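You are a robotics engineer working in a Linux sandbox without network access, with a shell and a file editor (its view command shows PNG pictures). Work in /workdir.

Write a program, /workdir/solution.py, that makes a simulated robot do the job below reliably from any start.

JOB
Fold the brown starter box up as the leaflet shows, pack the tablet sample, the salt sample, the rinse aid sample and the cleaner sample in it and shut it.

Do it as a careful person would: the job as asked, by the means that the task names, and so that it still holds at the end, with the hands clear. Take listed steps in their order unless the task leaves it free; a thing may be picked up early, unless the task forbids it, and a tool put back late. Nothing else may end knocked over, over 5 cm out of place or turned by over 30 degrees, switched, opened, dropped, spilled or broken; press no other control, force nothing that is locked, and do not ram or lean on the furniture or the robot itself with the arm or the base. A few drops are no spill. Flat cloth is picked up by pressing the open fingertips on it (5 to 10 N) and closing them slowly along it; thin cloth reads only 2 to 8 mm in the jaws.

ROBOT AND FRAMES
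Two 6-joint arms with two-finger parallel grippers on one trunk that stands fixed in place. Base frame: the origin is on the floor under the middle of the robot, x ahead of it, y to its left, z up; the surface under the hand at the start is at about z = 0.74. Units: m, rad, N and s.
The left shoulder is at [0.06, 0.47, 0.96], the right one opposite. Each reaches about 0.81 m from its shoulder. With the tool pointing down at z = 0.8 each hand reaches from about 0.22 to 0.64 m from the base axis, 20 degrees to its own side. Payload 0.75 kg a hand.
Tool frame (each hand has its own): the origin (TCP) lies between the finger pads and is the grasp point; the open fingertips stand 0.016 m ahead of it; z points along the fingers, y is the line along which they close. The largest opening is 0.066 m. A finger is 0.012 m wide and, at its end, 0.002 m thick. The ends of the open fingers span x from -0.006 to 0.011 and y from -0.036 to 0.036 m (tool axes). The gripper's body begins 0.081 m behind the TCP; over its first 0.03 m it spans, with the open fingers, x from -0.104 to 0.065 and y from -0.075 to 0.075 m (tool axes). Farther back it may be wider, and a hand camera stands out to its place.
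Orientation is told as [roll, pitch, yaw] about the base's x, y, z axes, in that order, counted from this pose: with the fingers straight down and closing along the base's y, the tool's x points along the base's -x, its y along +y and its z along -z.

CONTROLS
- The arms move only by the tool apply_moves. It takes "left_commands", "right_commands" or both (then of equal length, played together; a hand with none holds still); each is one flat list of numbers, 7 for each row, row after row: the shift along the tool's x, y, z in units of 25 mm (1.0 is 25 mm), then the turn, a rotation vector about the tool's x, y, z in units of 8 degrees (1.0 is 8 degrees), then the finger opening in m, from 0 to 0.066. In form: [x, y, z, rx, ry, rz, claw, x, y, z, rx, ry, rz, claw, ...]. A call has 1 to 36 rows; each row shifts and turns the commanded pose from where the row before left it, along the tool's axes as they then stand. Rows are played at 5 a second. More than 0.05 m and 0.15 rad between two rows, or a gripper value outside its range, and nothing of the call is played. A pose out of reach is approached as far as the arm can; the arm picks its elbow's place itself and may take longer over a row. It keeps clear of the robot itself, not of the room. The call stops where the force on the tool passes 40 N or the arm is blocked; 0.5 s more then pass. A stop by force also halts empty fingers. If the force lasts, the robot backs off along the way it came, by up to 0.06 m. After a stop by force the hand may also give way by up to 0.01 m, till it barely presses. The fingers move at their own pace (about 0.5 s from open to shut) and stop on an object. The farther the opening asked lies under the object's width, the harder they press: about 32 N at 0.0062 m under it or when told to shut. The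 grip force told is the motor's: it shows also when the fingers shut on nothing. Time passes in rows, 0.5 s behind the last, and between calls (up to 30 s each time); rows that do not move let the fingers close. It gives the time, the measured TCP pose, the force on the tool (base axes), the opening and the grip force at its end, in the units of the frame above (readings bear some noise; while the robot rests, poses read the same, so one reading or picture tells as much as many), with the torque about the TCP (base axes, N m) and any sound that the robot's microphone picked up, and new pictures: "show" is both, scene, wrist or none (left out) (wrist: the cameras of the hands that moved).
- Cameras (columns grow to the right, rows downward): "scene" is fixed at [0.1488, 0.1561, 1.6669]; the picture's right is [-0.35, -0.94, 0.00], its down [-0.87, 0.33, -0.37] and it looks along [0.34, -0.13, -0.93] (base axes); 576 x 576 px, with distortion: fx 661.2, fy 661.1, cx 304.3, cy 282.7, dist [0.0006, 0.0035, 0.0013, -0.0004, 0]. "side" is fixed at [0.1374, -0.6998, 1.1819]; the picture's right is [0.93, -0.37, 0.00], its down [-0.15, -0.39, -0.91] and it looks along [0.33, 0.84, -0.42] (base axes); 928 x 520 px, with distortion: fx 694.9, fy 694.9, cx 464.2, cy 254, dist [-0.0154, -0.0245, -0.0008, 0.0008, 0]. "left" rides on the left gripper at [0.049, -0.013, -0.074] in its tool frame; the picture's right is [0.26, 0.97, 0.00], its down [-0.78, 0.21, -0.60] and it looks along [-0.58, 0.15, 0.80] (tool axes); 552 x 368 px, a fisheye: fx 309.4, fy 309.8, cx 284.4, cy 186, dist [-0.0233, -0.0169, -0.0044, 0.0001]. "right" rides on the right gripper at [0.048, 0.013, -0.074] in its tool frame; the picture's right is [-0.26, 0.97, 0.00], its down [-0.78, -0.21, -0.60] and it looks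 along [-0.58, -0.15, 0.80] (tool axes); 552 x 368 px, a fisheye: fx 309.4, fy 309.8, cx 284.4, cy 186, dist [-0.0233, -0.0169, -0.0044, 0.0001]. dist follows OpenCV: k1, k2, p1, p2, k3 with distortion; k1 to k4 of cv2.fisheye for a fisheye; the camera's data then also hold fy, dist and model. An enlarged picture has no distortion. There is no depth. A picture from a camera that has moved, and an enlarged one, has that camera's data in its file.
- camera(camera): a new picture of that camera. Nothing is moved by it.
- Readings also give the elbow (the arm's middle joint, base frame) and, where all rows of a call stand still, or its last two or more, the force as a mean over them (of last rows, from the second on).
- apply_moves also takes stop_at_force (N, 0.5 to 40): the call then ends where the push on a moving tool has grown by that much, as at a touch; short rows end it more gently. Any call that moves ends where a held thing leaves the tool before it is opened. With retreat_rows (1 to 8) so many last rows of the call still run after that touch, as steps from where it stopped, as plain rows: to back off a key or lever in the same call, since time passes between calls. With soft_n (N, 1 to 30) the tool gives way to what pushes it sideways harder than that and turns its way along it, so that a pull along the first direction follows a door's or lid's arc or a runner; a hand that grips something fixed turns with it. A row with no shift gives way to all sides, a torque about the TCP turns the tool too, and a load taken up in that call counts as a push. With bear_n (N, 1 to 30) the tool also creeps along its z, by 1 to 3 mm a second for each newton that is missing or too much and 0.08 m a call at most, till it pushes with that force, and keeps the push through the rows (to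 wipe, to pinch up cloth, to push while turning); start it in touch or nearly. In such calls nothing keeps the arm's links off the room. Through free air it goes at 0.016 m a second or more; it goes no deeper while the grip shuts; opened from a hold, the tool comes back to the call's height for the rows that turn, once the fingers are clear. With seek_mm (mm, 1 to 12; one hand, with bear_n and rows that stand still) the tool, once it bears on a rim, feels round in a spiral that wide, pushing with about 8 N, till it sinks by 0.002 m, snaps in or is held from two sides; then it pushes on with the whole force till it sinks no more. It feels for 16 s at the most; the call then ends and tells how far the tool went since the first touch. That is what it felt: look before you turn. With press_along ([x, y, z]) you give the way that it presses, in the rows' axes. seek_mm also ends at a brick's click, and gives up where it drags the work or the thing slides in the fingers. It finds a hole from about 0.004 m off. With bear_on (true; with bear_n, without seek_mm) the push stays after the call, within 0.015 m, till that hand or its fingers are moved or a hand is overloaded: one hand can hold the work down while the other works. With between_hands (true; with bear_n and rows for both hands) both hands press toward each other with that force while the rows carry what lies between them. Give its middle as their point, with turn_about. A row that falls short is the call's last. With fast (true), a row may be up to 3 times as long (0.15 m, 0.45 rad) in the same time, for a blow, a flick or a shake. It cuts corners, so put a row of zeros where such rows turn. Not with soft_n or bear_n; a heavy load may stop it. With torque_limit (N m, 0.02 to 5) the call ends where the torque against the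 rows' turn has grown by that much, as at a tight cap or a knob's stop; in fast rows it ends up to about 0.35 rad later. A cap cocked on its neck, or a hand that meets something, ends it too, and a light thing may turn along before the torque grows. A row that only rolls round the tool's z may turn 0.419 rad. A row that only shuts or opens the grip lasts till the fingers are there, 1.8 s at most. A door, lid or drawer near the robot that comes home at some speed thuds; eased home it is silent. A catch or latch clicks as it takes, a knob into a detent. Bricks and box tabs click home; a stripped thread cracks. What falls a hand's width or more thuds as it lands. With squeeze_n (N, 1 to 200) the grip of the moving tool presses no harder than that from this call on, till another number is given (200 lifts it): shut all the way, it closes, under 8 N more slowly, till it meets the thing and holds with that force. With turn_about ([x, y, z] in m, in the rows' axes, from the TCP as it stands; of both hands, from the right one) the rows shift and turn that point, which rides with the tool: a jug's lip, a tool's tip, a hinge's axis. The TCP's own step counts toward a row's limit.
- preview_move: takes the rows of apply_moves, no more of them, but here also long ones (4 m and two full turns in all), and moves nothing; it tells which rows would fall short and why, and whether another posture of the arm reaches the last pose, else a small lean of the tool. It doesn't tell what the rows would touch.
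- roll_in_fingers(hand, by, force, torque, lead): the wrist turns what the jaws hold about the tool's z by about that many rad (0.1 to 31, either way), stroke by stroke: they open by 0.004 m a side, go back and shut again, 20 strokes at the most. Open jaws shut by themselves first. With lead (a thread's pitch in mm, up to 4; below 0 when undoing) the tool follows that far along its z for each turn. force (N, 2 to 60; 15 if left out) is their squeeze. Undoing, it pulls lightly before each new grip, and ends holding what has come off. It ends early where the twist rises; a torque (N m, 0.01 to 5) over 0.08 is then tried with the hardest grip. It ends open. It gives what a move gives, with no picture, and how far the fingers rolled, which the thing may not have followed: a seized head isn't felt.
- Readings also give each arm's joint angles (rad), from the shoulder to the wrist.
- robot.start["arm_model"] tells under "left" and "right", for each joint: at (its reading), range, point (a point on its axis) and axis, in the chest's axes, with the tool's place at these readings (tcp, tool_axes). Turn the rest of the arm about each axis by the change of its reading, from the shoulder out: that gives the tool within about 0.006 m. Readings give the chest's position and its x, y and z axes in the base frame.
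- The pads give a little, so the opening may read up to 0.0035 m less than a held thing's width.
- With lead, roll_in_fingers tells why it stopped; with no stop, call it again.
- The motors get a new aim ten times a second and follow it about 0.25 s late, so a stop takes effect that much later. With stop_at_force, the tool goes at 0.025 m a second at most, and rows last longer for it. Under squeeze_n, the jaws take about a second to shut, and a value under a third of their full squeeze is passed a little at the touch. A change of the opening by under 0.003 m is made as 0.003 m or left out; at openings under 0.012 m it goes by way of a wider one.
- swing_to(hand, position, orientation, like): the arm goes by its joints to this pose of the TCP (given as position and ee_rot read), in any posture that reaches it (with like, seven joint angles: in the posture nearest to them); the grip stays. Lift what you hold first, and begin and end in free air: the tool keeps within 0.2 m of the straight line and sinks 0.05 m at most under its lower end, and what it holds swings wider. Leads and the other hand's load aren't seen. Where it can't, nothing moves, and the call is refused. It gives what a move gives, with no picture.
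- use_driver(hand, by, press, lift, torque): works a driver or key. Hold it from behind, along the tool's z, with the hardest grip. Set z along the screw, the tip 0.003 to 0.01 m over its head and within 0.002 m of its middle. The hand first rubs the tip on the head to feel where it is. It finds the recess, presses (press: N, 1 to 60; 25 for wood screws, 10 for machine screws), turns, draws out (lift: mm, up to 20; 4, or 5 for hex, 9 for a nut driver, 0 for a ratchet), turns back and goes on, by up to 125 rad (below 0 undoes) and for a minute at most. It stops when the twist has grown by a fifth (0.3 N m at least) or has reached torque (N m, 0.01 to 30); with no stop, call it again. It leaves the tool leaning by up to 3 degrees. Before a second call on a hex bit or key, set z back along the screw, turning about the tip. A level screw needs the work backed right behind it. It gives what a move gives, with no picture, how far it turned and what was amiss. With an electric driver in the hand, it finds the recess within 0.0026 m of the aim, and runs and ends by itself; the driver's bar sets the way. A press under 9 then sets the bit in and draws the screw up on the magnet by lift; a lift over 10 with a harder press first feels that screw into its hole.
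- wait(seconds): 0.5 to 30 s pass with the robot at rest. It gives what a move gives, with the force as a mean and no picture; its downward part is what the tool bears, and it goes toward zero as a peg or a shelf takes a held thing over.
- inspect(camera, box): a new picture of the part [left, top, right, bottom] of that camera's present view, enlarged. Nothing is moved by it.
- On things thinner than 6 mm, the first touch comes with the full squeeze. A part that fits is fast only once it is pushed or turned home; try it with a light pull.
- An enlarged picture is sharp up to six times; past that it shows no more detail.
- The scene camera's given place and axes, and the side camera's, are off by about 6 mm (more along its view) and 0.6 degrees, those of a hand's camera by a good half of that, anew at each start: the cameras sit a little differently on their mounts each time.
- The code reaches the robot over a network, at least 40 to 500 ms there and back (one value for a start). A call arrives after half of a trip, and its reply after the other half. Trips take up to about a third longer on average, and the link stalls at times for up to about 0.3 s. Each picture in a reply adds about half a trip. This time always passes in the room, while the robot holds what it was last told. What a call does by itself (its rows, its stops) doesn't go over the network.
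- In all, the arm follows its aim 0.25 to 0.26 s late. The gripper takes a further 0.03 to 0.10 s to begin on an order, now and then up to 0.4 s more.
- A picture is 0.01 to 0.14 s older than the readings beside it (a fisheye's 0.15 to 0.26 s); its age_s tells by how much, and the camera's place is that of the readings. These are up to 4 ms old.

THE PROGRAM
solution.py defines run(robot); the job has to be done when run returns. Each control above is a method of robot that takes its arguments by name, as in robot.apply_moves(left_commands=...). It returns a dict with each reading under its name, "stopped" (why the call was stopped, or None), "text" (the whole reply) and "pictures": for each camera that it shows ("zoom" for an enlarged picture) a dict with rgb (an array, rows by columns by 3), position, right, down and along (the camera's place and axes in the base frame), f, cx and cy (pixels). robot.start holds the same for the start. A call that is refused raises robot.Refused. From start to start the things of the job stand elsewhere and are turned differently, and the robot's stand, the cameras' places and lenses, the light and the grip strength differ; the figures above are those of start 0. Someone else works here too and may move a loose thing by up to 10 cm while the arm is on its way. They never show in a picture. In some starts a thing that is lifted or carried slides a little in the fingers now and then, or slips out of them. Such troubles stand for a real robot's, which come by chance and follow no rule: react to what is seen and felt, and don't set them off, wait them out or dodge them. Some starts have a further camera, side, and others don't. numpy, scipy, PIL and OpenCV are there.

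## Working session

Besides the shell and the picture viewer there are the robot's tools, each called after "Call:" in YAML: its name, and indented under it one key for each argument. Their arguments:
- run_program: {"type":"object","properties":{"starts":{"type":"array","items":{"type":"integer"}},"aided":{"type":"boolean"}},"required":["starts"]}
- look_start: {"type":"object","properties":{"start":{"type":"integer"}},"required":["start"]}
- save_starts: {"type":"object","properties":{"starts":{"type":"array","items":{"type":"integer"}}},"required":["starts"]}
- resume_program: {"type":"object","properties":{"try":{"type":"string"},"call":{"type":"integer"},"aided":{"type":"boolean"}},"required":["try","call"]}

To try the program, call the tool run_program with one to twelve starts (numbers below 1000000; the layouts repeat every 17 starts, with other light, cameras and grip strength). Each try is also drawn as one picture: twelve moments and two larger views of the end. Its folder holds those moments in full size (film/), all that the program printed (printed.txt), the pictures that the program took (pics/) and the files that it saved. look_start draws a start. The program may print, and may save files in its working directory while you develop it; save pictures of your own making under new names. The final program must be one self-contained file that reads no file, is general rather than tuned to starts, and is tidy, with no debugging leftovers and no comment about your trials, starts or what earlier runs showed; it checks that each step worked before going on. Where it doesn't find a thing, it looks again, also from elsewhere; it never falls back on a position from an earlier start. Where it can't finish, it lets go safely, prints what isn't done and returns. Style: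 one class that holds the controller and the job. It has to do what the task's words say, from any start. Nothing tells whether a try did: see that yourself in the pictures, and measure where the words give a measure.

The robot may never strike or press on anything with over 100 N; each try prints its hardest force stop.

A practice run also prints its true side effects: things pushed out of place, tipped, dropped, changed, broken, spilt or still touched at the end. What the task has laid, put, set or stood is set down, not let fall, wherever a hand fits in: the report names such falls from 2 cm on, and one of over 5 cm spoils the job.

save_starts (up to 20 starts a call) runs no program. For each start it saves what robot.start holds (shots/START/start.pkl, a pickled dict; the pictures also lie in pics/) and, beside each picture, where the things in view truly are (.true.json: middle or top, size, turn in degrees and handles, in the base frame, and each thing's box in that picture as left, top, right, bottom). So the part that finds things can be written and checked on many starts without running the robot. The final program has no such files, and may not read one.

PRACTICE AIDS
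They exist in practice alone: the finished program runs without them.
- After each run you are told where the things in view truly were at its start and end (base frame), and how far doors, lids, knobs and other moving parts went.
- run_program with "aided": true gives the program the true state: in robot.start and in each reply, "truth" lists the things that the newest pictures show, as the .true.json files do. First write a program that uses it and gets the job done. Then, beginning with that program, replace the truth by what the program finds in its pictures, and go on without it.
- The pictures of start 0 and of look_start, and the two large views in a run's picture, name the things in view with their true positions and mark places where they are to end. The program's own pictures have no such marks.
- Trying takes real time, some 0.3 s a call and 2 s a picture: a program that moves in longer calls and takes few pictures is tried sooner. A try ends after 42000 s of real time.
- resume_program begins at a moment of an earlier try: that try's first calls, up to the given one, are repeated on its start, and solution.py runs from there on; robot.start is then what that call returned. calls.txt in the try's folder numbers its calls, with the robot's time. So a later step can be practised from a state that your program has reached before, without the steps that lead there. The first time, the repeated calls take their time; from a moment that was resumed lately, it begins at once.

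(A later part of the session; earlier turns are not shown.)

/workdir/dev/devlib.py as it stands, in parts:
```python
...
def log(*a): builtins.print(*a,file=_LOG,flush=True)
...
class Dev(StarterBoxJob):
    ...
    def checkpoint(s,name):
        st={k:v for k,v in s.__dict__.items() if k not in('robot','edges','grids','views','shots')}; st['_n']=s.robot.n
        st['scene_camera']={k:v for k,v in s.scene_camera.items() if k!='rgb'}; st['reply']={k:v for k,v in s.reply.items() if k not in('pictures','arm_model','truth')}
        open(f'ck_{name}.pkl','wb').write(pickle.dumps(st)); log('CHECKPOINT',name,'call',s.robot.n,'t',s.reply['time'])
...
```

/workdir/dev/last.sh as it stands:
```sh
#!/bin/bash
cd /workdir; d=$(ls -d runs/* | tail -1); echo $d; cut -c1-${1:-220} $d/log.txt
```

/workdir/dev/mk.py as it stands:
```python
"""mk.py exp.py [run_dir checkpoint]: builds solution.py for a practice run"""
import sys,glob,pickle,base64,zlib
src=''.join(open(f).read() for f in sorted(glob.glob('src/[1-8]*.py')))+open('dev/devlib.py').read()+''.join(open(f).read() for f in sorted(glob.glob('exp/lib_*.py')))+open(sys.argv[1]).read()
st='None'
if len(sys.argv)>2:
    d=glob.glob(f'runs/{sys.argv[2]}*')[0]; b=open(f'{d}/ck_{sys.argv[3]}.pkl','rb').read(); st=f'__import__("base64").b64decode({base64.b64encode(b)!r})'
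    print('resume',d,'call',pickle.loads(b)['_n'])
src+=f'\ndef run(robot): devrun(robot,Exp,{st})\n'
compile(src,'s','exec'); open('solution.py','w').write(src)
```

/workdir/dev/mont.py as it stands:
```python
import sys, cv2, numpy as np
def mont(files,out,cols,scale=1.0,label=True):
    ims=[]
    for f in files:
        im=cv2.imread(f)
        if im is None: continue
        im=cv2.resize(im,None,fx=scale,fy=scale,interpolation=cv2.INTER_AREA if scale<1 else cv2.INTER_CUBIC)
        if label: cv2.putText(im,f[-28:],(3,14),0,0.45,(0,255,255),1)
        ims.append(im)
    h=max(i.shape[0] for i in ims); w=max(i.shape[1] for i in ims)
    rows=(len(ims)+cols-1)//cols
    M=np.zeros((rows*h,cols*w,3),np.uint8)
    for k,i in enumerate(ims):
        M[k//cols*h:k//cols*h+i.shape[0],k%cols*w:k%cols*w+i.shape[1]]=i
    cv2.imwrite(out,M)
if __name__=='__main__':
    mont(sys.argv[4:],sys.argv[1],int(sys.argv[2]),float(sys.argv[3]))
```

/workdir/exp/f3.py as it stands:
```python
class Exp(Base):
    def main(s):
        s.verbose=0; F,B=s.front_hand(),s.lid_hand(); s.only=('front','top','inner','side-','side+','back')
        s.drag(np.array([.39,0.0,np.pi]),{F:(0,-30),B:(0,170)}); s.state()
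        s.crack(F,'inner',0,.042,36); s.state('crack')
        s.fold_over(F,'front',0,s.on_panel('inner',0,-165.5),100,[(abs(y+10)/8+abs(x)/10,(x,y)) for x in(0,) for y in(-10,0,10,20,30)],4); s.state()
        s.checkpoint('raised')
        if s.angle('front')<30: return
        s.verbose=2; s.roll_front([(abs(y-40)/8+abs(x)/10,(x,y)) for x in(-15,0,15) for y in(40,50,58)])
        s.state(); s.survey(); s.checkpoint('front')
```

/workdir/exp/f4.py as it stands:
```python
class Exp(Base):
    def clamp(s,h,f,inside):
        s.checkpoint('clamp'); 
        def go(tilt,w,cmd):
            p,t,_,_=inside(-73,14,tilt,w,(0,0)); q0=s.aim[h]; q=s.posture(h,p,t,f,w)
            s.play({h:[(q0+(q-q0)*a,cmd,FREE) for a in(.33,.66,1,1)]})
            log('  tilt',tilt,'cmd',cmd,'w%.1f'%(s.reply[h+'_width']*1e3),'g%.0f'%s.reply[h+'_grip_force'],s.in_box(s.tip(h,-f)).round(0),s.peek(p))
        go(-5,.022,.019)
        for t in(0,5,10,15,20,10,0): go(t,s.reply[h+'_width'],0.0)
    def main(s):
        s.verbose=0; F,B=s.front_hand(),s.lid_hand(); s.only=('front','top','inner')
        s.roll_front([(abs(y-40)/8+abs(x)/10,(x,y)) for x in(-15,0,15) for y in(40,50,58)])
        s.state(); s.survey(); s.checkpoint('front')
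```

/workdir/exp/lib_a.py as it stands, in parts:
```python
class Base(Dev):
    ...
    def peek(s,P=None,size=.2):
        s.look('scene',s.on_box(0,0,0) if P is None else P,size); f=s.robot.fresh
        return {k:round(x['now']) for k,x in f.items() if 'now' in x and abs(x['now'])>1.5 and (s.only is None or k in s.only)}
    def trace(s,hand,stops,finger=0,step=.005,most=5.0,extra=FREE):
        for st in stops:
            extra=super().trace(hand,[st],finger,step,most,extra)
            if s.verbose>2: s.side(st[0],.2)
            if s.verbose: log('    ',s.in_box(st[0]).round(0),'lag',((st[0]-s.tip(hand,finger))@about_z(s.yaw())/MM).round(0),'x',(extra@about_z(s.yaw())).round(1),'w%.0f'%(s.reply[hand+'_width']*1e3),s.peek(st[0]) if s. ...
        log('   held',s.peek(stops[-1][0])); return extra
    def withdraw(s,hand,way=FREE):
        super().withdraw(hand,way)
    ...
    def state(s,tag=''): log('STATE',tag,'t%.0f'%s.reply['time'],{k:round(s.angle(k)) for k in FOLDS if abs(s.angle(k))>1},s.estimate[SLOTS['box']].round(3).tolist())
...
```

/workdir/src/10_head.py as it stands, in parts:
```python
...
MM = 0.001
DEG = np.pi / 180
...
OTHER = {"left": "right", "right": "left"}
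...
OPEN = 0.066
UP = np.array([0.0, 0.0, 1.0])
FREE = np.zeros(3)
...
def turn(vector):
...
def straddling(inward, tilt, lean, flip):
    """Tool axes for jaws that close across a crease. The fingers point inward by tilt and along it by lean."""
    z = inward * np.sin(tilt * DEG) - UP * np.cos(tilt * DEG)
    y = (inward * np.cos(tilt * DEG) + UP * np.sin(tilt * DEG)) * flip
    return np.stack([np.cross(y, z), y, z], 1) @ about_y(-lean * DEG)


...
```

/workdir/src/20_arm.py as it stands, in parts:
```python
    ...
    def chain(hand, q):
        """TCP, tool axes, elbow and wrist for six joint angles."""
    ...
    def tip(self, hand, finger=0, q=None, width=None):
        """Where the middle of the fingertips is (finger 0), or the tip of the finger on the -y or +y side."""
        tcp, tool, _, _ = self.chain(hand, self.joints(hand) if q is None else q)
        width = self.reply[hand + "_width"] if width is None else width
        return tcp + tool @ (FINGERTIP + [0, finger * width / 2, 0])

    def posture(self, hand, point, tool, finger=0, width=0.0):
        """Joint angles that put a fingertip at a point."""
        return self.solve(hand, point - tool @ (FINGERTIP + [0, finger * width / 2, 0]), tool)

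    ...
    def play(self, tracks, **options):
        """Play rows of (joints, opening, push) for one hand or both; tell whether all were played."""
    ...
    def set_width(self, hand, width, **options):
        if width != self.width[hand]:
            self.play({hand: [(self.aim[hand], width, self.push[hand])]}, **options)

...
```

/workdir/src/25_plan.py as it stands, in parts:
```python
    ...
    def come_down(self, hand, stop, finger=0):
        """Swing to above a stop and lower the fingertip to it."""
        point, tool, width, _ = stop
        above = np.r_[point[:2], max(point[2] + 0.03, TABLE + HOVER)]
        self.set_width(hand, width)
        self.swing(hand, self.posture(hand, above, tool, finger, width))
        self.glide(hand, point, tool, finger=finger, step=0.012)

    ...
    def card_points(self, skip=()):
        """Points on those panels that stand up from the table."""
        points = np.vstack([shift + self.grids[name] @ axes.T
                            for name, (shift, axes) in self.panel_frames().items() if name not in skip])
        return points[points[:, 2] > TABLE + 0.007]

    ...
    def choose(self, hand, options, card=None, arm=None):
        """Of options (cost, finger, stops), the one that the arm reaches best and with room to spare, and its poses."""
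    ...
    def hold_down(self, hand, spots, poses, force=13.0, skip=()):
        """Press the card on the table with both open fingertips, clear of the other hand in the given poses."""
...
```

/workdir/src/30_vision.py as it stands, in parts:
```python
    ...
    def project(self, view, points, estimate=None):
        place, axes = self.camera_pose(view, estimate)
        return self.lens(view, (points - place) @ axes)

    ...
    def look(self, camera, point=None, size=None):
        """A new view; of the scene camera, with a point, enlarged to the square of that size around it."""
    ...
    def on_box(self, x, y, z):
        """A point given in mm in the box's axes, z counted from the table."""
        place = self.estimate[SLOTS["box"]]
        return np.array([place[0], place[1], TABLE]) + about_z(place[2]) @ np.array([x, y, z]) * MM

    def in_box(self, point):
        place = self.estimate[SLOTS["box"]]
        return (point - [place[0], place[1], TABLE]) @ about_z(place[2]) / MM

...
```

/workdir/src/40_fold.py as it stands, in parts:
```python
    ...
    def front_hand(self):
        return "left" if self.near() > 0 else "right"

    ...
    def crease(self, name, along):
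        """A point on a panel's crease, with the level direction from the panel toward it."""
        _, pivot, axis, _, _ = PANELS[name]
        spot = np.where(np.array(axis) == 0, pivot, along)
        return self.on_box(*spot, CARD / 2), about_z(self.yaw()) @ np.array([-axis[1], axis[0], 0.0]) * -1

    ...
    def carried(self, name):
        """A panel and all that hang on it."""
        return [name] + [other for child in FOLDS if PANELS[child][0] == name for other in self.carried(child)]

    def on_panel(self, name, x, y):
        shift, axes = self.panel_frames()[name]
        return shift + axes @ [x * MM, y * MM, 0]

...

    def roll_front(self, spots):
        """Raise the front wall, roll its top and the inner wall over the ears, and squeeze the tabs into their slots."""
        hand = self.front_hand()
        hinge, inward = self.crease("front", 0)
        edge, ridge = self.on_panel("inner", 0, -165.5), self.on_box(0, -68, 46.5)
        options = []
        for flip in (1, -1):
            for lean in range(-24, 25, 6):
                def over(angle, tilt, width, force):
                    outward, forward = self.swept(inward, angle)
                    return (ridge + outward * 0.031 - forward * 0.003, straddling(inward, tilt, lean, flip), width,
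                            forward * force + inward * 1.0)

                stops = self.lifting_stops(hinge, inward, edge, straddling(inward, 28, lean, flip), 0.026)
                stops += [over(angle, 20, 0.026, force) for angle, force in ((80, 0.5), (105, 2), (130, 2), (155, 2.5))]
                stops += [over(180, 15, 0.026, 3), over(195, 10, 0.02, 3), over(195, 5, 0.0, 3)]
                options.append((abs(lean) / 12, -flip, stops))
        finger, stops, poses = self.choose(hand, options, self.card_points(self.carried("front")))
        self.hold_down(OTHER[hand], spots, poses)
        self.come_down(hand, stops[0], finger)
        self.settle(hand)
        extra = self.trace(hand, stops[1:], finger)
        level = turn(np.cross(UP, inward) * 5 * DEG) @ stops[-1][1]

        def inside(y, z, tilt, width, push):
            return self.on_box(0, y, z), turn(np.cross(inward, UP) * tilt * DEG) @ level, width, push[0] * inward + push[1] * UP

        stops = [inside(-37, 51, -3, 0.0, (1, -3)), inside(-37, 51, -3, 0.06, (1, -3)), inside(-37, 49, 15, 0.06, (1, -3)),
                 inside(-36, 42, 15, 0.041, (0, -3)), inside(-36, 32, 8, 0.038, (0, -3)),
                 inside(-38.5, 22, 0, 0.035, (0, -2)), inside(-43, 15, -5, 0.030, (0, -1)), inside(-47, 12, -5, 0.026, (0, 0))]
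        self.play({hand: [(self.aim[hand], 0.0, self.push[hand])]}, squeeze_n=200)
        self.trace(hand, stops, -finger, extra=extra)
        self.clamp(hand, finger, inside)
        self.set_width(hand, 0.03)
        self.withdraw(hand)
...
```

```bash
cd /workdir; python3 - <<'E'
s=open('src/40_fold.py').read()
a=s.index("    def roll_front")
s=s[:a]+'''    def roll_front(self, spots):
        """Roll the wall top and the inner wall over the ears, and squeeze the tabs into their slots.

        The back of the inner finger does the rolling, while the outer finger comes to lie against the front wall."""
        hand, inward = self.front_hand(), self.crease("front", 0)[1]
        _, y, z = self.in_box(self.on_panel("inner", 0, -165.5))
        way = [(y - 20, z - 12, 28, 48, 0, 0), (-98, 74, 28, 48, 1, 0), (-78, 77, 28, 48, 1.5, 0), (-62, 78, 28, 48, 2, 0),
               (-48, 73, 28, 48, 2, -1), (-39, 63, 25, 46, 1, -2), (-35.5, 50, 20, 41, 0.5, -3), (-35, 40, 14, 39.5, 0, -3),
               (-36.5, 31, 8, 37, 0, -2.5), (-39.5, 22, 2, 34, 0, -2), (-43.5, 16, -3, 31, 0, -1), (-47.5, 13, -5, 28, 0, 0)]
        options = [(abs(lean) / 12, flip,
                    [(self.on_box(0, y, z), straddling(inward, tilt, lean, flip), width * MM, inward * on + UP * up)
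                     for y, z, tilt, width, on, up in way]) for flip in (1, -1) for lean in range(-18, 19, 6)]
        finger, stops, poses = self.choose(hand, options, self.card_points(self.carried("front")))
        self.hold_down(OTHER[hand], spots, poses)
        self.come_down(hand, stops[0], finger)
        self.play({hand: [(self.aim[hand], stops[0][2], FREE)]}, squeeze_n=200)
        self.trace(hand, stops[1:], finger)
        level = turn(np.cross(inward, UP) * 5 * DEG) @ stops[-1][1]

        def inside(y, z, tilt, width, push):
            return self.on_box(0, y, z), turn(np.cross(inward, UP) * tilt * DEG) @ level, width, push[0] * inward + push[1] * UP

        self.clamp(hand, -finger, inside)
        self.set_width(hand, 0.03)
        self.withdraw(hand)
        self.withdraw(OTHER[hand])
'''
open('src/40_fold.py','w').write(s)
s=open('exp/f4.py').read()
s=s.replace("s.verbose=0","s.verbose=2")
open('exp/f4.py','w').write(s)
E
python3 dev/mk.py exp/f4.py 035 raised
```

```text
resume runs/035_start3 call 527
```

Call:
resume_program:
  try: "035_start3"
  call: 527
  aided: true

```text
start 3: the program ran to its end; ended at 907 s after 61 calls; force stops 0; side effects: none; picture: runs/037_start3/film.png
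truly, at the start (base frame, m): brown starter box middle [0.395, -0.025, 0.741], turned 179.0 degrees; tablet sample middle [0.606, -0.083, 0.749], turned 175.0 degrees; brown starter box inside top [0.395, -0.026, 0.743], turned 179.0 degrees; salt sample middle [0.604, 0.042, 0.749], turned -166.0 degrees; rinse aid sample middle [0.677, -0.167, 0.749], turned -104.0 degrees; cleaner sample middle [0.595, -0.258, 0.749], turned 136.0 degrees; brown starter box front wall middle [0.396, 0.07, 0.741], turned to -0.0 degrees (shut 90.0, open 0.0); brown starter box wall top middle [0.396, 0.096, 0.741], turned to -0.0 degrees (shut 90.0, open 0.0); brown starter box right front ear middle [0.282, 0.074, 0.741], turned to -0.0 degrees (shut 90.0, open 0.0); brown starter box lid middle [0.392, -0.208, 0.741], turned to -0.0 degrees (shut 90.0, open 0.0); brown starter box inner wall middle [0.397, 0.121, 0.741], turned to 0.0 degrees (shut 90.0, open 0.0); brown starter box right side middle [0.28, -0.023, 0.741], turned to 0.0 degrees (shut 90.0, open 0.0); brown starter box lid flap middle [0.391, -0.292, 0.741], turned to 0.0 degrees (shut 90.0, open 0.0); brown starter box right lid wing middle [0.288, -0.209, 0.741], turned to 0.0 degrees (shut 90.0, open 0.0); brown starter box back wall middle [0.393, -0.119, 0.741], turned to -0.0 degrees (shut 90.0, open 0.0); brass hose adapter middle [0.358, 0.212, 0.759], turned -90.0 degrees
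truly, at the end (base frame, m): brown starter box middle [0.396, 0.013, 0.742], turned 179.0 degrees; tablet sample middle [0.606, -0.083, 0.749], turned 175.0 degrees; brown starter box inside top [0.396, 0.011, 0.743], turned 179.0 degrees; salt sample middle [0.604, 0.042, 0.749], turned -166.0 degrees; rinse aid sample middle [0.677, -0.167, 0.749], turned -104.0 degrees; cleaner sample middle [0.595, -0.258, 0.749], turned 136.0 degrees; green flow restrictor middle [0.353, 0.33, 0.746], turned -90.0 degrees; inlet valve body middle [0.452, 0.44, 0.765], turned -90.0 degrees; yellow strainer middle [0.348, 0.275, 0.75], turned -90.0 degrees; orange coil middle [0.446, 0.311, 0.755], turned -95.0 degrees; bamboo tray middle [0.423, -0.563, 0.751], turned -90.0 degrees; steel plunger middle [0.433, 0.588, 0.765], turned -90.0 degrees; brown starter box lid flap middle [0.392, -0.255, 0.742], turned to 0.2 degrees (shut 90.0, open 0.0); brass hose adapter middle [0.358, 0.214, 0.759], turned -89.0 degrees; plunger block middle [0.433, 0.61, 0.748], turned -90.0 degrees; blue coil middle [0.446, 0.229, 0.755], turned -83.0 degrees
truly, parts that move: brown starter box front wall turns from 90 (shut) to 0 (open) degrees: -0 at the start, -0 to 92.4 on the way, 52.1 at the end; brown starter box wall top turns from 90 (shut) to 0 (open) degrees: -0 at the start, -0 to 60.3 on the way, 33 at the end; brown starter box right front ear turns from 90 (shut) to 0 (open) degrees: -0 at the start, -0 to 106.9 on the way, 85.3 at the end; brown starter box lid turns from 90 (shut) to 0 (open) degrees: -0 at the start, -0 to -0 on the way, 0 at the end; brown starter box inner wall turns from 90 (shut) to 0 (open) degrees: 0 at the start, 0 to 121.4 on the way, 70.8 at the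 end; brown starter box right side turns from 90 (shut) to 0 (open) degrees: 0 at the start, 0 to 87.9 on the way, 87.4 at the end; brown starter box lid flap turns from 90 (shut) to 0 (open) degrees: 0 at the start, 0 to 0.2 on the way, 0.2 at the end; brown starter box right lid wing turns from 90 (shut) to 0 (open) degrees: 0 at the start, 0 to 0.1 on the way, 0.1 at the end
```

```bash
cd /workdir; dev/last.sh 170 | tail -n +3
```

```text
  choice right cost 7 lacks [0. 0. 0. 0.] at [ 0. 40.  7.] z [-0.09 -0.7  -0.71] q [  42.   42.  103.   93.   27. -125.]
     [ -0. -98.  74.] lag [ 1. -2. -0.] x [ 0.6 -0.8  0.6] w48 {'inner': 2, 'top': 21, 'front': 64}
     [  0. -78.  77.] lag [-0. -2. -1.] x [ 0.8 -1.2  0.6] w48 {'inner': 2, 'top': 21, 'front': 78}
     [ -0. -62.  78.] lag [-2. -2. -1.] x [ 0.5 -1.3  0.4] w48 {'inner': 3, 'top': 22, 'front': 89}
     [  0. -48.  73.] lag [-2. -1.  0.] x [ 0.2 -1.2  0.3] w48 {'inner': 8, 'top': 33, 'front': 92}
     [  0. -39.  63.] lag [-2. -0.  1.] x [-0.1 -1.2  0.6] w45 {'top': 52, 'inner': 12, 'front': 92}
     [ -0. -36.  50.] lag [-2.  1. -1.] x [-1.  -0.1 -0.4] w41 {'top': 52, 'inner': 35, 'front': 92}
     [ -0. -35.  40.] lag [ 2. -1. -6.] x [-1.4  0.7 -2.4] w41 {'top': 44, 'inner': 52, 'front': 92}
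     [ -0. -37.  31.] lag [  4.  -3. -10.] x [-1.3  1.  -4.7] w38 {'top': 33, 'inner': 75, 'front': 91}
     [ -0. -40.  22.] lag [-0.  0. 11.] x [ 0.1 -0.7 -0.6] w36 {'inner': 88, 'front': 88, 'top': 56}
   STOP call 554 stopped in row 2 (left hand): the held thing left the tool; the commanded pose is now the measured one
     [  0. -44.  16.] lag [-1. -0.  5.] x [ 0.5 -1.3  1.2] w31 {'inner': 97, 'front': 88, 'top': 51}
   STOP call 556 stopped in row 1 (left hand): the held thing left the tool; the commanded pose is now the measured one
     [ -0. -48.  13.] lag [-2.  0.  0.] x [ 0.1 -0.9  1. ] w28 {'inner': 102, 'front': 89, 'top': 51}
   held {'inner': 102, 'front': 89, 'top': 51}
CHECKPOINT clamp call 558 t 870.5
   STOP call 559 stopped in row 4 (left hand): the held thing left the tool; the commanded pose is now the measured one
  tilt -5 cmd 0.019 w18.9 g3 [  1. -53.  11.] {'inner': 114, 'front': 90, 'top': 52}
  tilt 0 cmd 0.0 w8.0 g31 [  1. -60.  11.] {'inner': 121, 'front': 91, 'top': 58}
  tilt 5 cmd 0.0 w8.5 g32 [  4. -62.  12.] {'inner': 121, 'front': 91, 'top': 58}
  tilt 10 cmd 0.0 w9.2 g33 [  4. -63.  12.] {'inner': 121, 'front': 91, 'top': 58}
  tilt 15 cmd 0.0 w10.3 g33 [  4. -63.  13.] {'front': 90, 'inner': 121, 'top': 57}
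  tilt 20 cmd 0.0 w12.6 g33 [  4. -61.  14.] {'front': 90, 'inner': 120, 'top': 54}
  tilt 10 cmd 0.0 w8.5 g33 [  3. -64.  12.] {'inner': 120, 'front': 91, 'top': 59}
  tilt 0 cmd 0.0 w8.0 g31 [  1. -65.  12.] {'inner': 119, 'front': 90, 'top': 60}
STATE  t899 {'front': 52, 'top': 33, 'inner': 71, 'side+': 87, 'ear+': 85, 'rear+': 82, 'side-': 85, 'ear-': 84, 'rear-': 78, 'wing-': 20} [0.396, 0.013, 3.124]
STATE  t907 {'front': 52, 'top': 33, 'inner': 71, 'side+': 87, 'ear+': 85, 'rear+': 82, 'side-': 85, 'ear-': 84, 'rear-': 78} [0.396, 0.013] 179.0
CHECKPOINT front call 588 t 907.2
```

```bash
cd /workdir; cat > exp/f5.py <<'E'
class Exp(Base):
    def main(s):
        h=s.front_hand(); s.only=('front','top','inner'); inward=s.crease('front',0)[1]
        level=turn(np.cross(inward,UP)*5*DEG)@s.chain(h,s.aim[h])[1]; f=-1 if level[:,1]@inward>0 else 1
        def go(tilt,cmd,P=0,**o):
            t=turn(np.cross(inward,UP)*tilt*DEG)@level; p=s.on_box(0,-73,47)+t[:,2]*.035; q0=s.aim[h]; w=max(s.reply[h+'_width'],cmd) if not cmd else cmd
            q=s.posture(h,p,t,f,w); s.play({h:[(q0+(q-q0)*a,cmd,-UP*P) for a in(.33,.66,1,1)]},**o)
            log('  tilt',tilt,'cmd',cmd,'w%.1f'%(s.reply[h+'_width']*1e3),'g%.0f'%s.reply[h+'_grip_force'],'F%.0f'%np.linalg.norm(s.reply[h+'_contact_force']),s.in_box(s.tip(h,-f)).round(0),s.peek(p))
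        go(-5,.02); go(-5,0.0,squeeze_n=15)
        for t in(-10,-15,-20,-25): go(t,0.0,4)
        go(-25,0.0,10); go(-10,0.0,10); go(0,0.0,10)
        s.set_width(h,.03); s.withdraw(h); s.withdraw(OTHER[h]); s.state(); s.checkpoint('front')
E
python3 dev/mk.py exp/f5.py 037 clamp
```

```text
resume runs/037_start3 call 558
```

Call:
resume_program:
  try: "037_start3"
  call: 558
  aided: true

```text
start 3: the program ran to its end; ended at 897 s after 24 calls; force stops 1, the hardest at 40 N; side effects: starter box front is still touched; starter box inner is still touched; picture: runs/038_start3/film.png
truly, at the start (base frame, m): brown starter box middle [0.395, -0.025, 0.741], turned 179.0 degrees; tablet sample middle [0.606, -0.083, 0.749], turned 175.0 degrees; brown starter box inside top [0.395, -0.026, 0.743], turned 179.0 degrees; salt sample middle [0.604, 0.042, 0.749], turned -166.0 degrees; rinse aid sample middle [0.677, -0.167, 0.749], turned -104.0 degrees; cleaner sample middle [0.595, -0.258, 0.749], turned 136.0 degrees; brown starter box front wall middle [0.396, 0.07, 0.741], turned to -0.0 degrees (shut 90.0, open 0.0); brown starter box wall top middle [0.396, 0.096, 0.741], turned to -0.0 degrees (shut 90.0, open 0.0); brown starter box right front ear middle [0.282, 0.074, 0.741], turned to -0.0 degrees (shut 90.0, open 0.0); brown starter box lid middle [0.392, -0.208, 0.741], turned to -0.0 degrees (shut 90.0, open 0.0); brown starter box inner wall middle [0.397, 0.121, 0.741], turned to 0.0 degrees (shut 90.0, open 0.0); brown starter box right side middle [0.28, -0.023, 0.741], turned to 0.0 degrees (shut 90.0, open 0.0); brown starter box lid flap middle [0.391, -0.292, 0.741], turned to 0.0 degrees (shut 90.0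, open 0.0); brown starter box right lid wing middle [0.288, -0.209, 0.741], turned to 0.0 degrees (shut 90.0, open 0.0); brown starter box back wall middle [0.393, -0.119, 0.741], turned to -0.0 degrees (shut 90.0, open 0.0); brass hose adapter middle [0.358, 0.212, 0.759], turned -90.0 degrees
truly, at the end (base frame, m): brown starter box middle [0.285, 0.376, 0.938], turned 160.0 degrees; tablet sample middle [0.606, -0.083, 0.749], turned 175.0 degrees; brown starter box inside top [0.284, 0.374, 0.939], turned 160.0 degrees; salt sample middle [0.604, 0.042, 0.749], turned -166.0 degrees; rinse aid sample middle [0.677, -0.167, 0.749], turned -104.0 degrees; cleaner sample middle [0.595, -0.258, 0.749], turned 136.0 degrees; brown starter box front wall middle [0.304, 0.445, 0.97], turned to 80.9 degrees (shut 90.0, open 0.0); brown starter box inner wall middle [0.295, 0.428, 0.984], turned to 106.2 degrees (shut 90.0, open 0.0); brown starter box wall top middle [0.299, 0.446, 0.995], turned to 25.1 degrees (shut 90.0, open 0.0); brown starter box right front ear middle [0.244, 0.46, 0.957], turned to 89.0 degrees (shut 90.0, open 0.0); brown starter box left front ear middle [0.36, 0.418, 0.982], turned to 89.0 degrees (shut 90.0, open 0.0); brown starter box right side middle [0.196, 0.406, 0.942], turned to 89.7 degrees (shut 90.0, open 0.0); brown starter box left side middle [0.365, 0.344, 0.977], turned to 89.6 degrees (shut 90.0, open 0.0); brown starter box right back ear middle [0.196, 0.329, 0.937], turned to 81.1 degrees (shut 90.0, open 0.0); brown starter box left back ear middle [0.319, 0.283, 0.962], turned to 78.2 degrees (shut 90.0, open 0.0); brown starter box back wall middle [0.256, 0.288, 0.923], turned to -2.4 degrees (shut 90.0, open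 0.0)
truly, parts that move: brown starter box front wall turns from 90 (shut) to 0 (open) degrees: -0 at the start, -0 to 92.4 on the way, 80.9 at the end; brown starter box wall top turns from 90 (shut) to 0 (open) degrees: -0 at the start, -0 to 60.6 on the way, 25.1 at the end; brown starter box right front ear turns from 90 (shut) to 0 (open) degrees: -0 at the start, -0 to 106.9 on the way, 89 at the end; brown starter box lid turns from 90 (shut) to 0 (open) degrees: -0 at the start, -0 to -0 on the way, -0 at the end; brown starter box inner wall turns from 90 (shut) to 0 (open) degrees: 0 at the start, 0 to 122.1 on the way, 106.2 at the end; brown starter box right side turns from 90 (shut) to 0 (open) degrees: 0 at the start, 0 to 89.7 on the way, 89.7 at the end; brown starter box lid flap turns from 90 (shut) to 0 (open) degrees: 0 at the start, 0 to 0.2 on the way, 0.2 at the end; brown starter box right lid wing turns from 90 (shut) to 0 (open) degrees: 0 at the start, 0 to 0.1 on the way, 0.1 at the end
```

```bash
cd /workdir; dev/last.sh 170
```

```text
runs/038_start3
   STOP call 559 stopped in row 4 (left hand): the held thing left the tool; the commanded pose is now the measured one
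  tilt -5 cmd 0.02 w20.5 g2 F3 [  1. -54.  11.] {'inner': 113, 'front': 89, 'top': 51}
  tilt -5 cmd 0.0 w9.2 g14 F14 [  0. -62.  11.] {'inner': 122, 'front': 91, 'top': 57}
  tilt -10 cmd 0.0 w10.3 g17 F13 [  1. -64.  10.] {'inner': 120, 'front': 91, 'top': 60}
  tilt -15 cmd 0.0 w13.3 g16 F12 [  2. -65.   9.] {'inner': 119, 'front': 91, 'top': 60}
  tilt -20 cmd 0.0 w16.6 g17 F14 [  3. -66.   7.] {'inner': 119, 'front': 91, 'top': 60}
  tilt -25 cmd 0.0 w20.0 g17 F20 [  3. -66.   5.] {'inner': 119, 'front': 91, 'top': 61}
  tilt -25 cmd 0.0 w20.0 g15 F29 [  4. -67.   2.] {'front': 91, 'inner': 119, 'top': 61}
  tilt -10 cmd 0.0 w10.8 g15 F13 [  3. -65.   2.] {'front': 91, 'inner': 119, 'top': 60}
  tilt 0 cmd 0.0 w8.5 g13 F19 [  3. -65.   2.] {'front': 90, 'inner': 119, 'top': 60}
   STOP call 578 stopped in row 10 (left hand): the force on the tool passed its limit at 40 N (the readings are from after the stop); the commanded pose is now the me
STATE  t897 {'front': 84, 'top': 31, 'inner': 105, 'back': 7, 'side+': 88, 'ear+': 89, 'rear+': 81, 'side-': 88, 'ear-': 89, 'rear-': 78, 'wing-': 20} [0.389, 0.022, 3.14
CHECKPOINT front call 582 t 897.3
```

```bash
cd /workdir; cat > exp/f5.py <<'E'
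class Exp(Base):
    def main(s):
        h=s.front_hand(); B=OTHER[h]; s.only=('front','top','inner','side+','side-','ear+','ear-'); inward=s.crease('front',0)[1]
        level=turn(np.cross(inward,UP)*5*DEG)@s.chain(h,s.aim[h])[1]; f=-1 if level[:,1]@inward>0 else 1
        def go(tilt,cmd,P=0,**o):
            t=turn(np.cross(inward,UP)*tilt*DEG)@level; p=s.on_box(0,-73,47)+t[:,2]*.035; q0=s.aim[h]; w=max(s.reply[h+'_width'],cmd) if not cmd else cmd
            q=s.posture(h,p,t,f,w); s.play({h:[(q0+(q-q0)*a,cmd,-UP*P) for a in(.33,.66,1,1)]},**o)
            log('  tilt',tilt,'cmd',cmd,'w%.1f'%(s.reply[h+'_width']*1e3),'g%.0f'%s.reply[h+'_grip_force'],'F%.0f'%np.linalg.norm(s.reply[h+'_contact_force']),s.in_box(s.tip(h,-f)).round(0),s.peek(p))
        def see(tag):
            v=s.look(B); ims=[]
            for x in(-50,50):
                u,w=s.project(v,s.on_box(x,-60,12)); r=s.robot.inspect(camera=B,box=[int(max(u-60,0)),int(max(w-40,0)),int(u+60),int(w+40)]); ims.append(r['pictures']['zoom']['rgb'])
            cv2.imwrite(f'see_{tag}.png',np.hstack(ims)[:,:,::-1])
        s.play({B:[(s.aim[B],OPEN,s.push[B]*.3)]})
        go(-5,.02); see('a'); go(-3,0.0,squeeze_n=6); see('b')
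        for w in(.012,.015,.011): go(0,w)
        see('c'); log({k:s.robot.T[k] for k in('inner','top')})
        s.set_width(h,OPEN)
E
python3 dev/mk.py exp/f5.py 037 clamp
```

```text
resume runs/037_start3 call 558
```

Call:
resume_program:
  try: "037_start3"
  call: 558
  aided: true

```text
start 3: the program ran to its end; ended at 881 s after 21 calls; force stops 0; side effects: starter box roll is still touched; picture: runs/039_start3/film.png
truly, at the start (base frame, m): brown starter box middle [0.395, -0.025, 0.741], turned 179.0 degrees; tablet sample middle [0.606, -0.083, 0.749], turned 175.0 degrees; brown starter box inside top [0.395, -0.026, 0.743], turned 179.0 degrees; salt sample middle [0.604, 0.042, 0.749], turned -166.0 degrees; rinse aid sample middle [0.677, -0.167, 0.749], turned -104.0 degrees; cleaner sample middle [0.595, -0.258, 0.749], turned 136.0 degrees; brown starter box front wall middle [0.396, 0.07, 0.741], turned to -0.0 degrees (shut 90.0, open 0.0); brown starter box wall top middle [0.396, 0.096, 0.741], turned to -0.0 degrees (shut 90.0, open 0.0); brown starter box right front ear middle [0.282, 0.074, 0.741], turned to -0.0 degrees (shut 90.0, open 0.0); brown starter box lid middle [0.392, -0.208, 0.741], turned to -0.0 degrees (shut 90.0, open 0.0); brown starter box inner wall middle [0.397, 0.121, 0.741], turned to 0.0 degrees (shut 90.0, open 0.0); brown starter box right side middle [0.28, -0.023, 0.741], turned to 0.0 degrees (shut 90.0, open 0.0); brown starter box lid flap middle [0.391, -0.292, 0.741], turned to 0.0 degrees (shut 90.0, open 0.0); brown starter box right lid wing middle [0.288, -0.209, 0.741], turned to 0.0 degrees (shut 90.0, open 0.0); brown starter box back wall middle [0.393, -0.119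, 0.741], turned to -0.0 degrees (shut 90.0, open 0.0); brass hose adapter middle [0.358, 0.212, 0.759], turned -90.0 degrees
truly, at the end (base frame, m): brown starter box middle [0.397, 0.003, 0.742], turned 179.0 degrees; tablet sample middle [0.606, -0.083, 0.749], turned 175.0 degrees; brown starter box inside top [0.397, 0.002, 0.743], turned 179.0 degrees; salt sample middle [0.604, 0.042, 0.749], turned -166.0 degrees; rinse aid sample middle [0.677, -0.167, 0.749], turned -104.0 degrees; cleaner sample middle [0.595, -0.258, 0.749], turned 136.0 degrees; brown starter box front wall middle [0.398, 0.088, 0.76], turned to 56.0 degrees (shut 90.0, open 0.0); brown starter box inner wall middle [0.398, 0.082, 0.797], turned to 65.8 degrees (shut 90.0, open 0.0); brown starter box wall top middle [0.399, 0.101, 0.782], turned to 27.8 degrees (shut 90.0, open 0.0); brown starter box back wall middle [0.395, -0.091, 0.742], turned to -0.0 degrees (shut 90.0, open 0.0); brown starter box right front ear middle [0.334, 0.075, 0.766], turned to 85.0 degrees (shut 90.0, open 0.0); brown starter box left front ear middle [0.463, 0.073, 0.766], turned to 84.4 degrees (shut 90.0, open 0.0); brown starter box right back ear middle [0.326, -0.074, 0.765], turned to 65.3 degrees (shut 90.0, open 0.0); brown starter box left back ear middle [0.466, -0.077, 0.766], turned to 63.1 degrees (shut 90.0, open 0.0); brown starter box right side middle [0.304, 0.005, 0.764], turned to 86.2 degrees (shut 90.0, open 0.0); brown starter box left side middle [0.49, 0.002, 0.764], turned to 85.2 degrees (shut 90.0, open 0.0)
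truly, parts that move: brown starter box front wall turns from 90 (shut) to 0 (open) degrees: -0 at the start, -0 to 90.6 on the way, 56 at the end; brown starter box wall top turns from 90 (shut) to 0 (open) degrees: -0 at the start, -0 to 50.8 on the way, 27.8 at the end; brown starter box right front ear turns from 90 (shut) to 0 (open) degrees: -0 at the start, -0 to 91.6 on the way, 85 at the end; brown starter box lid turns from 90 (shut) to 0 (open) degrees: -0 at the start, -0 to -0 on the way, -0 at the end; brown starter box inner wall turns from 90 (shut) to 0 (open) degrees: 0 at the start, 0 to 112.5 on the way, 65.8 at the end; brown starter box right side turns from 90 (shut) to 0 (open) degrees: 0 at the start, 0 to 87.1 on the way, 86.2 at the end; brown starter box lid flap turns from 90 (shut) to 0 (open) degrees: 0 at the start, 0 to 0 on the way, 0 at the end; brown starter box right lid wing turns from 90 (shut) to 0 (open) degrees: 0 at the start, 0 to 0 on the way, 0 at the end
```

```bash
cd /workdir; dev/last.sh 700; d=$(ls -d runs/* | tail -1); python3 dev/mont.py view/a.png 1 0.8 $d/see_a.png $d/see_b.png $d/see_c.png
```

```text
runs/039_start3
  tilt -5 cmd 0.02 w21.6 g11 F13 [ -9. -66.  11.] {'inner': 112, 'front': 91, 'top': 51, 'ear+': 91, 'ear-': 91, 'side+': 87, 'side-': 87}
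  tilt -3 cmd 0.0 w21.6 g7 F12 [ -9. -66.  11.] {'inner': 112, 'front': 91, 'top': 50, 'ear+': 91, 'ear-': 91, 'side+': 87, 'side-': 87}
  tilt 0 cmd 0.012 w21.2 g6 F16 [ -9. -67.  11.] {'inner': 112, 'front': 91, 'top': 50, 'ear+': 91, 'ear-': 91, 'side+': 87, 'side-': 87}
  tilt 0 cmd 0.015 w21.2 g6 F14 [ -9. -67.  11.] {'inner': 112, 'front': 91, 'top': 50, 'ear+': 91, 'ear-': 91, 'side+': 87, 'side-': 87}
  tilt 0 cmd 0.011 w21.2 g5 F15 [ -8. -67.  12.] {'inner': 112, 'front': 91, 'top': 50, 'ear+': 91, 'ear-': 91, 'side+': 87, 'side-': 87}
{'inner': {'name': 'brown starter box inner wall', 'centre': [0.405, 0.073, 0.77], 'handles': [[0.405, 0.068, 0.757]], 'moves': 'turns', 'axis': [1.0, -0.03, 0.0], 'pivot': [0.405, 0.081, 0.791], 'now': 112.2, 'shut_open': [90.0, 0.0]}, 'top': {'name': 'brown starter box wall top', 'centre': [0.405, 0.084, 0.789], 'moves': 'turns', 'axis': [1.0, -0.03, 0.0], 'pivot': [0.405, 0.086, 0.786], 'now': 50.2, 'shut_open': [90.0, 0.0]}}
```

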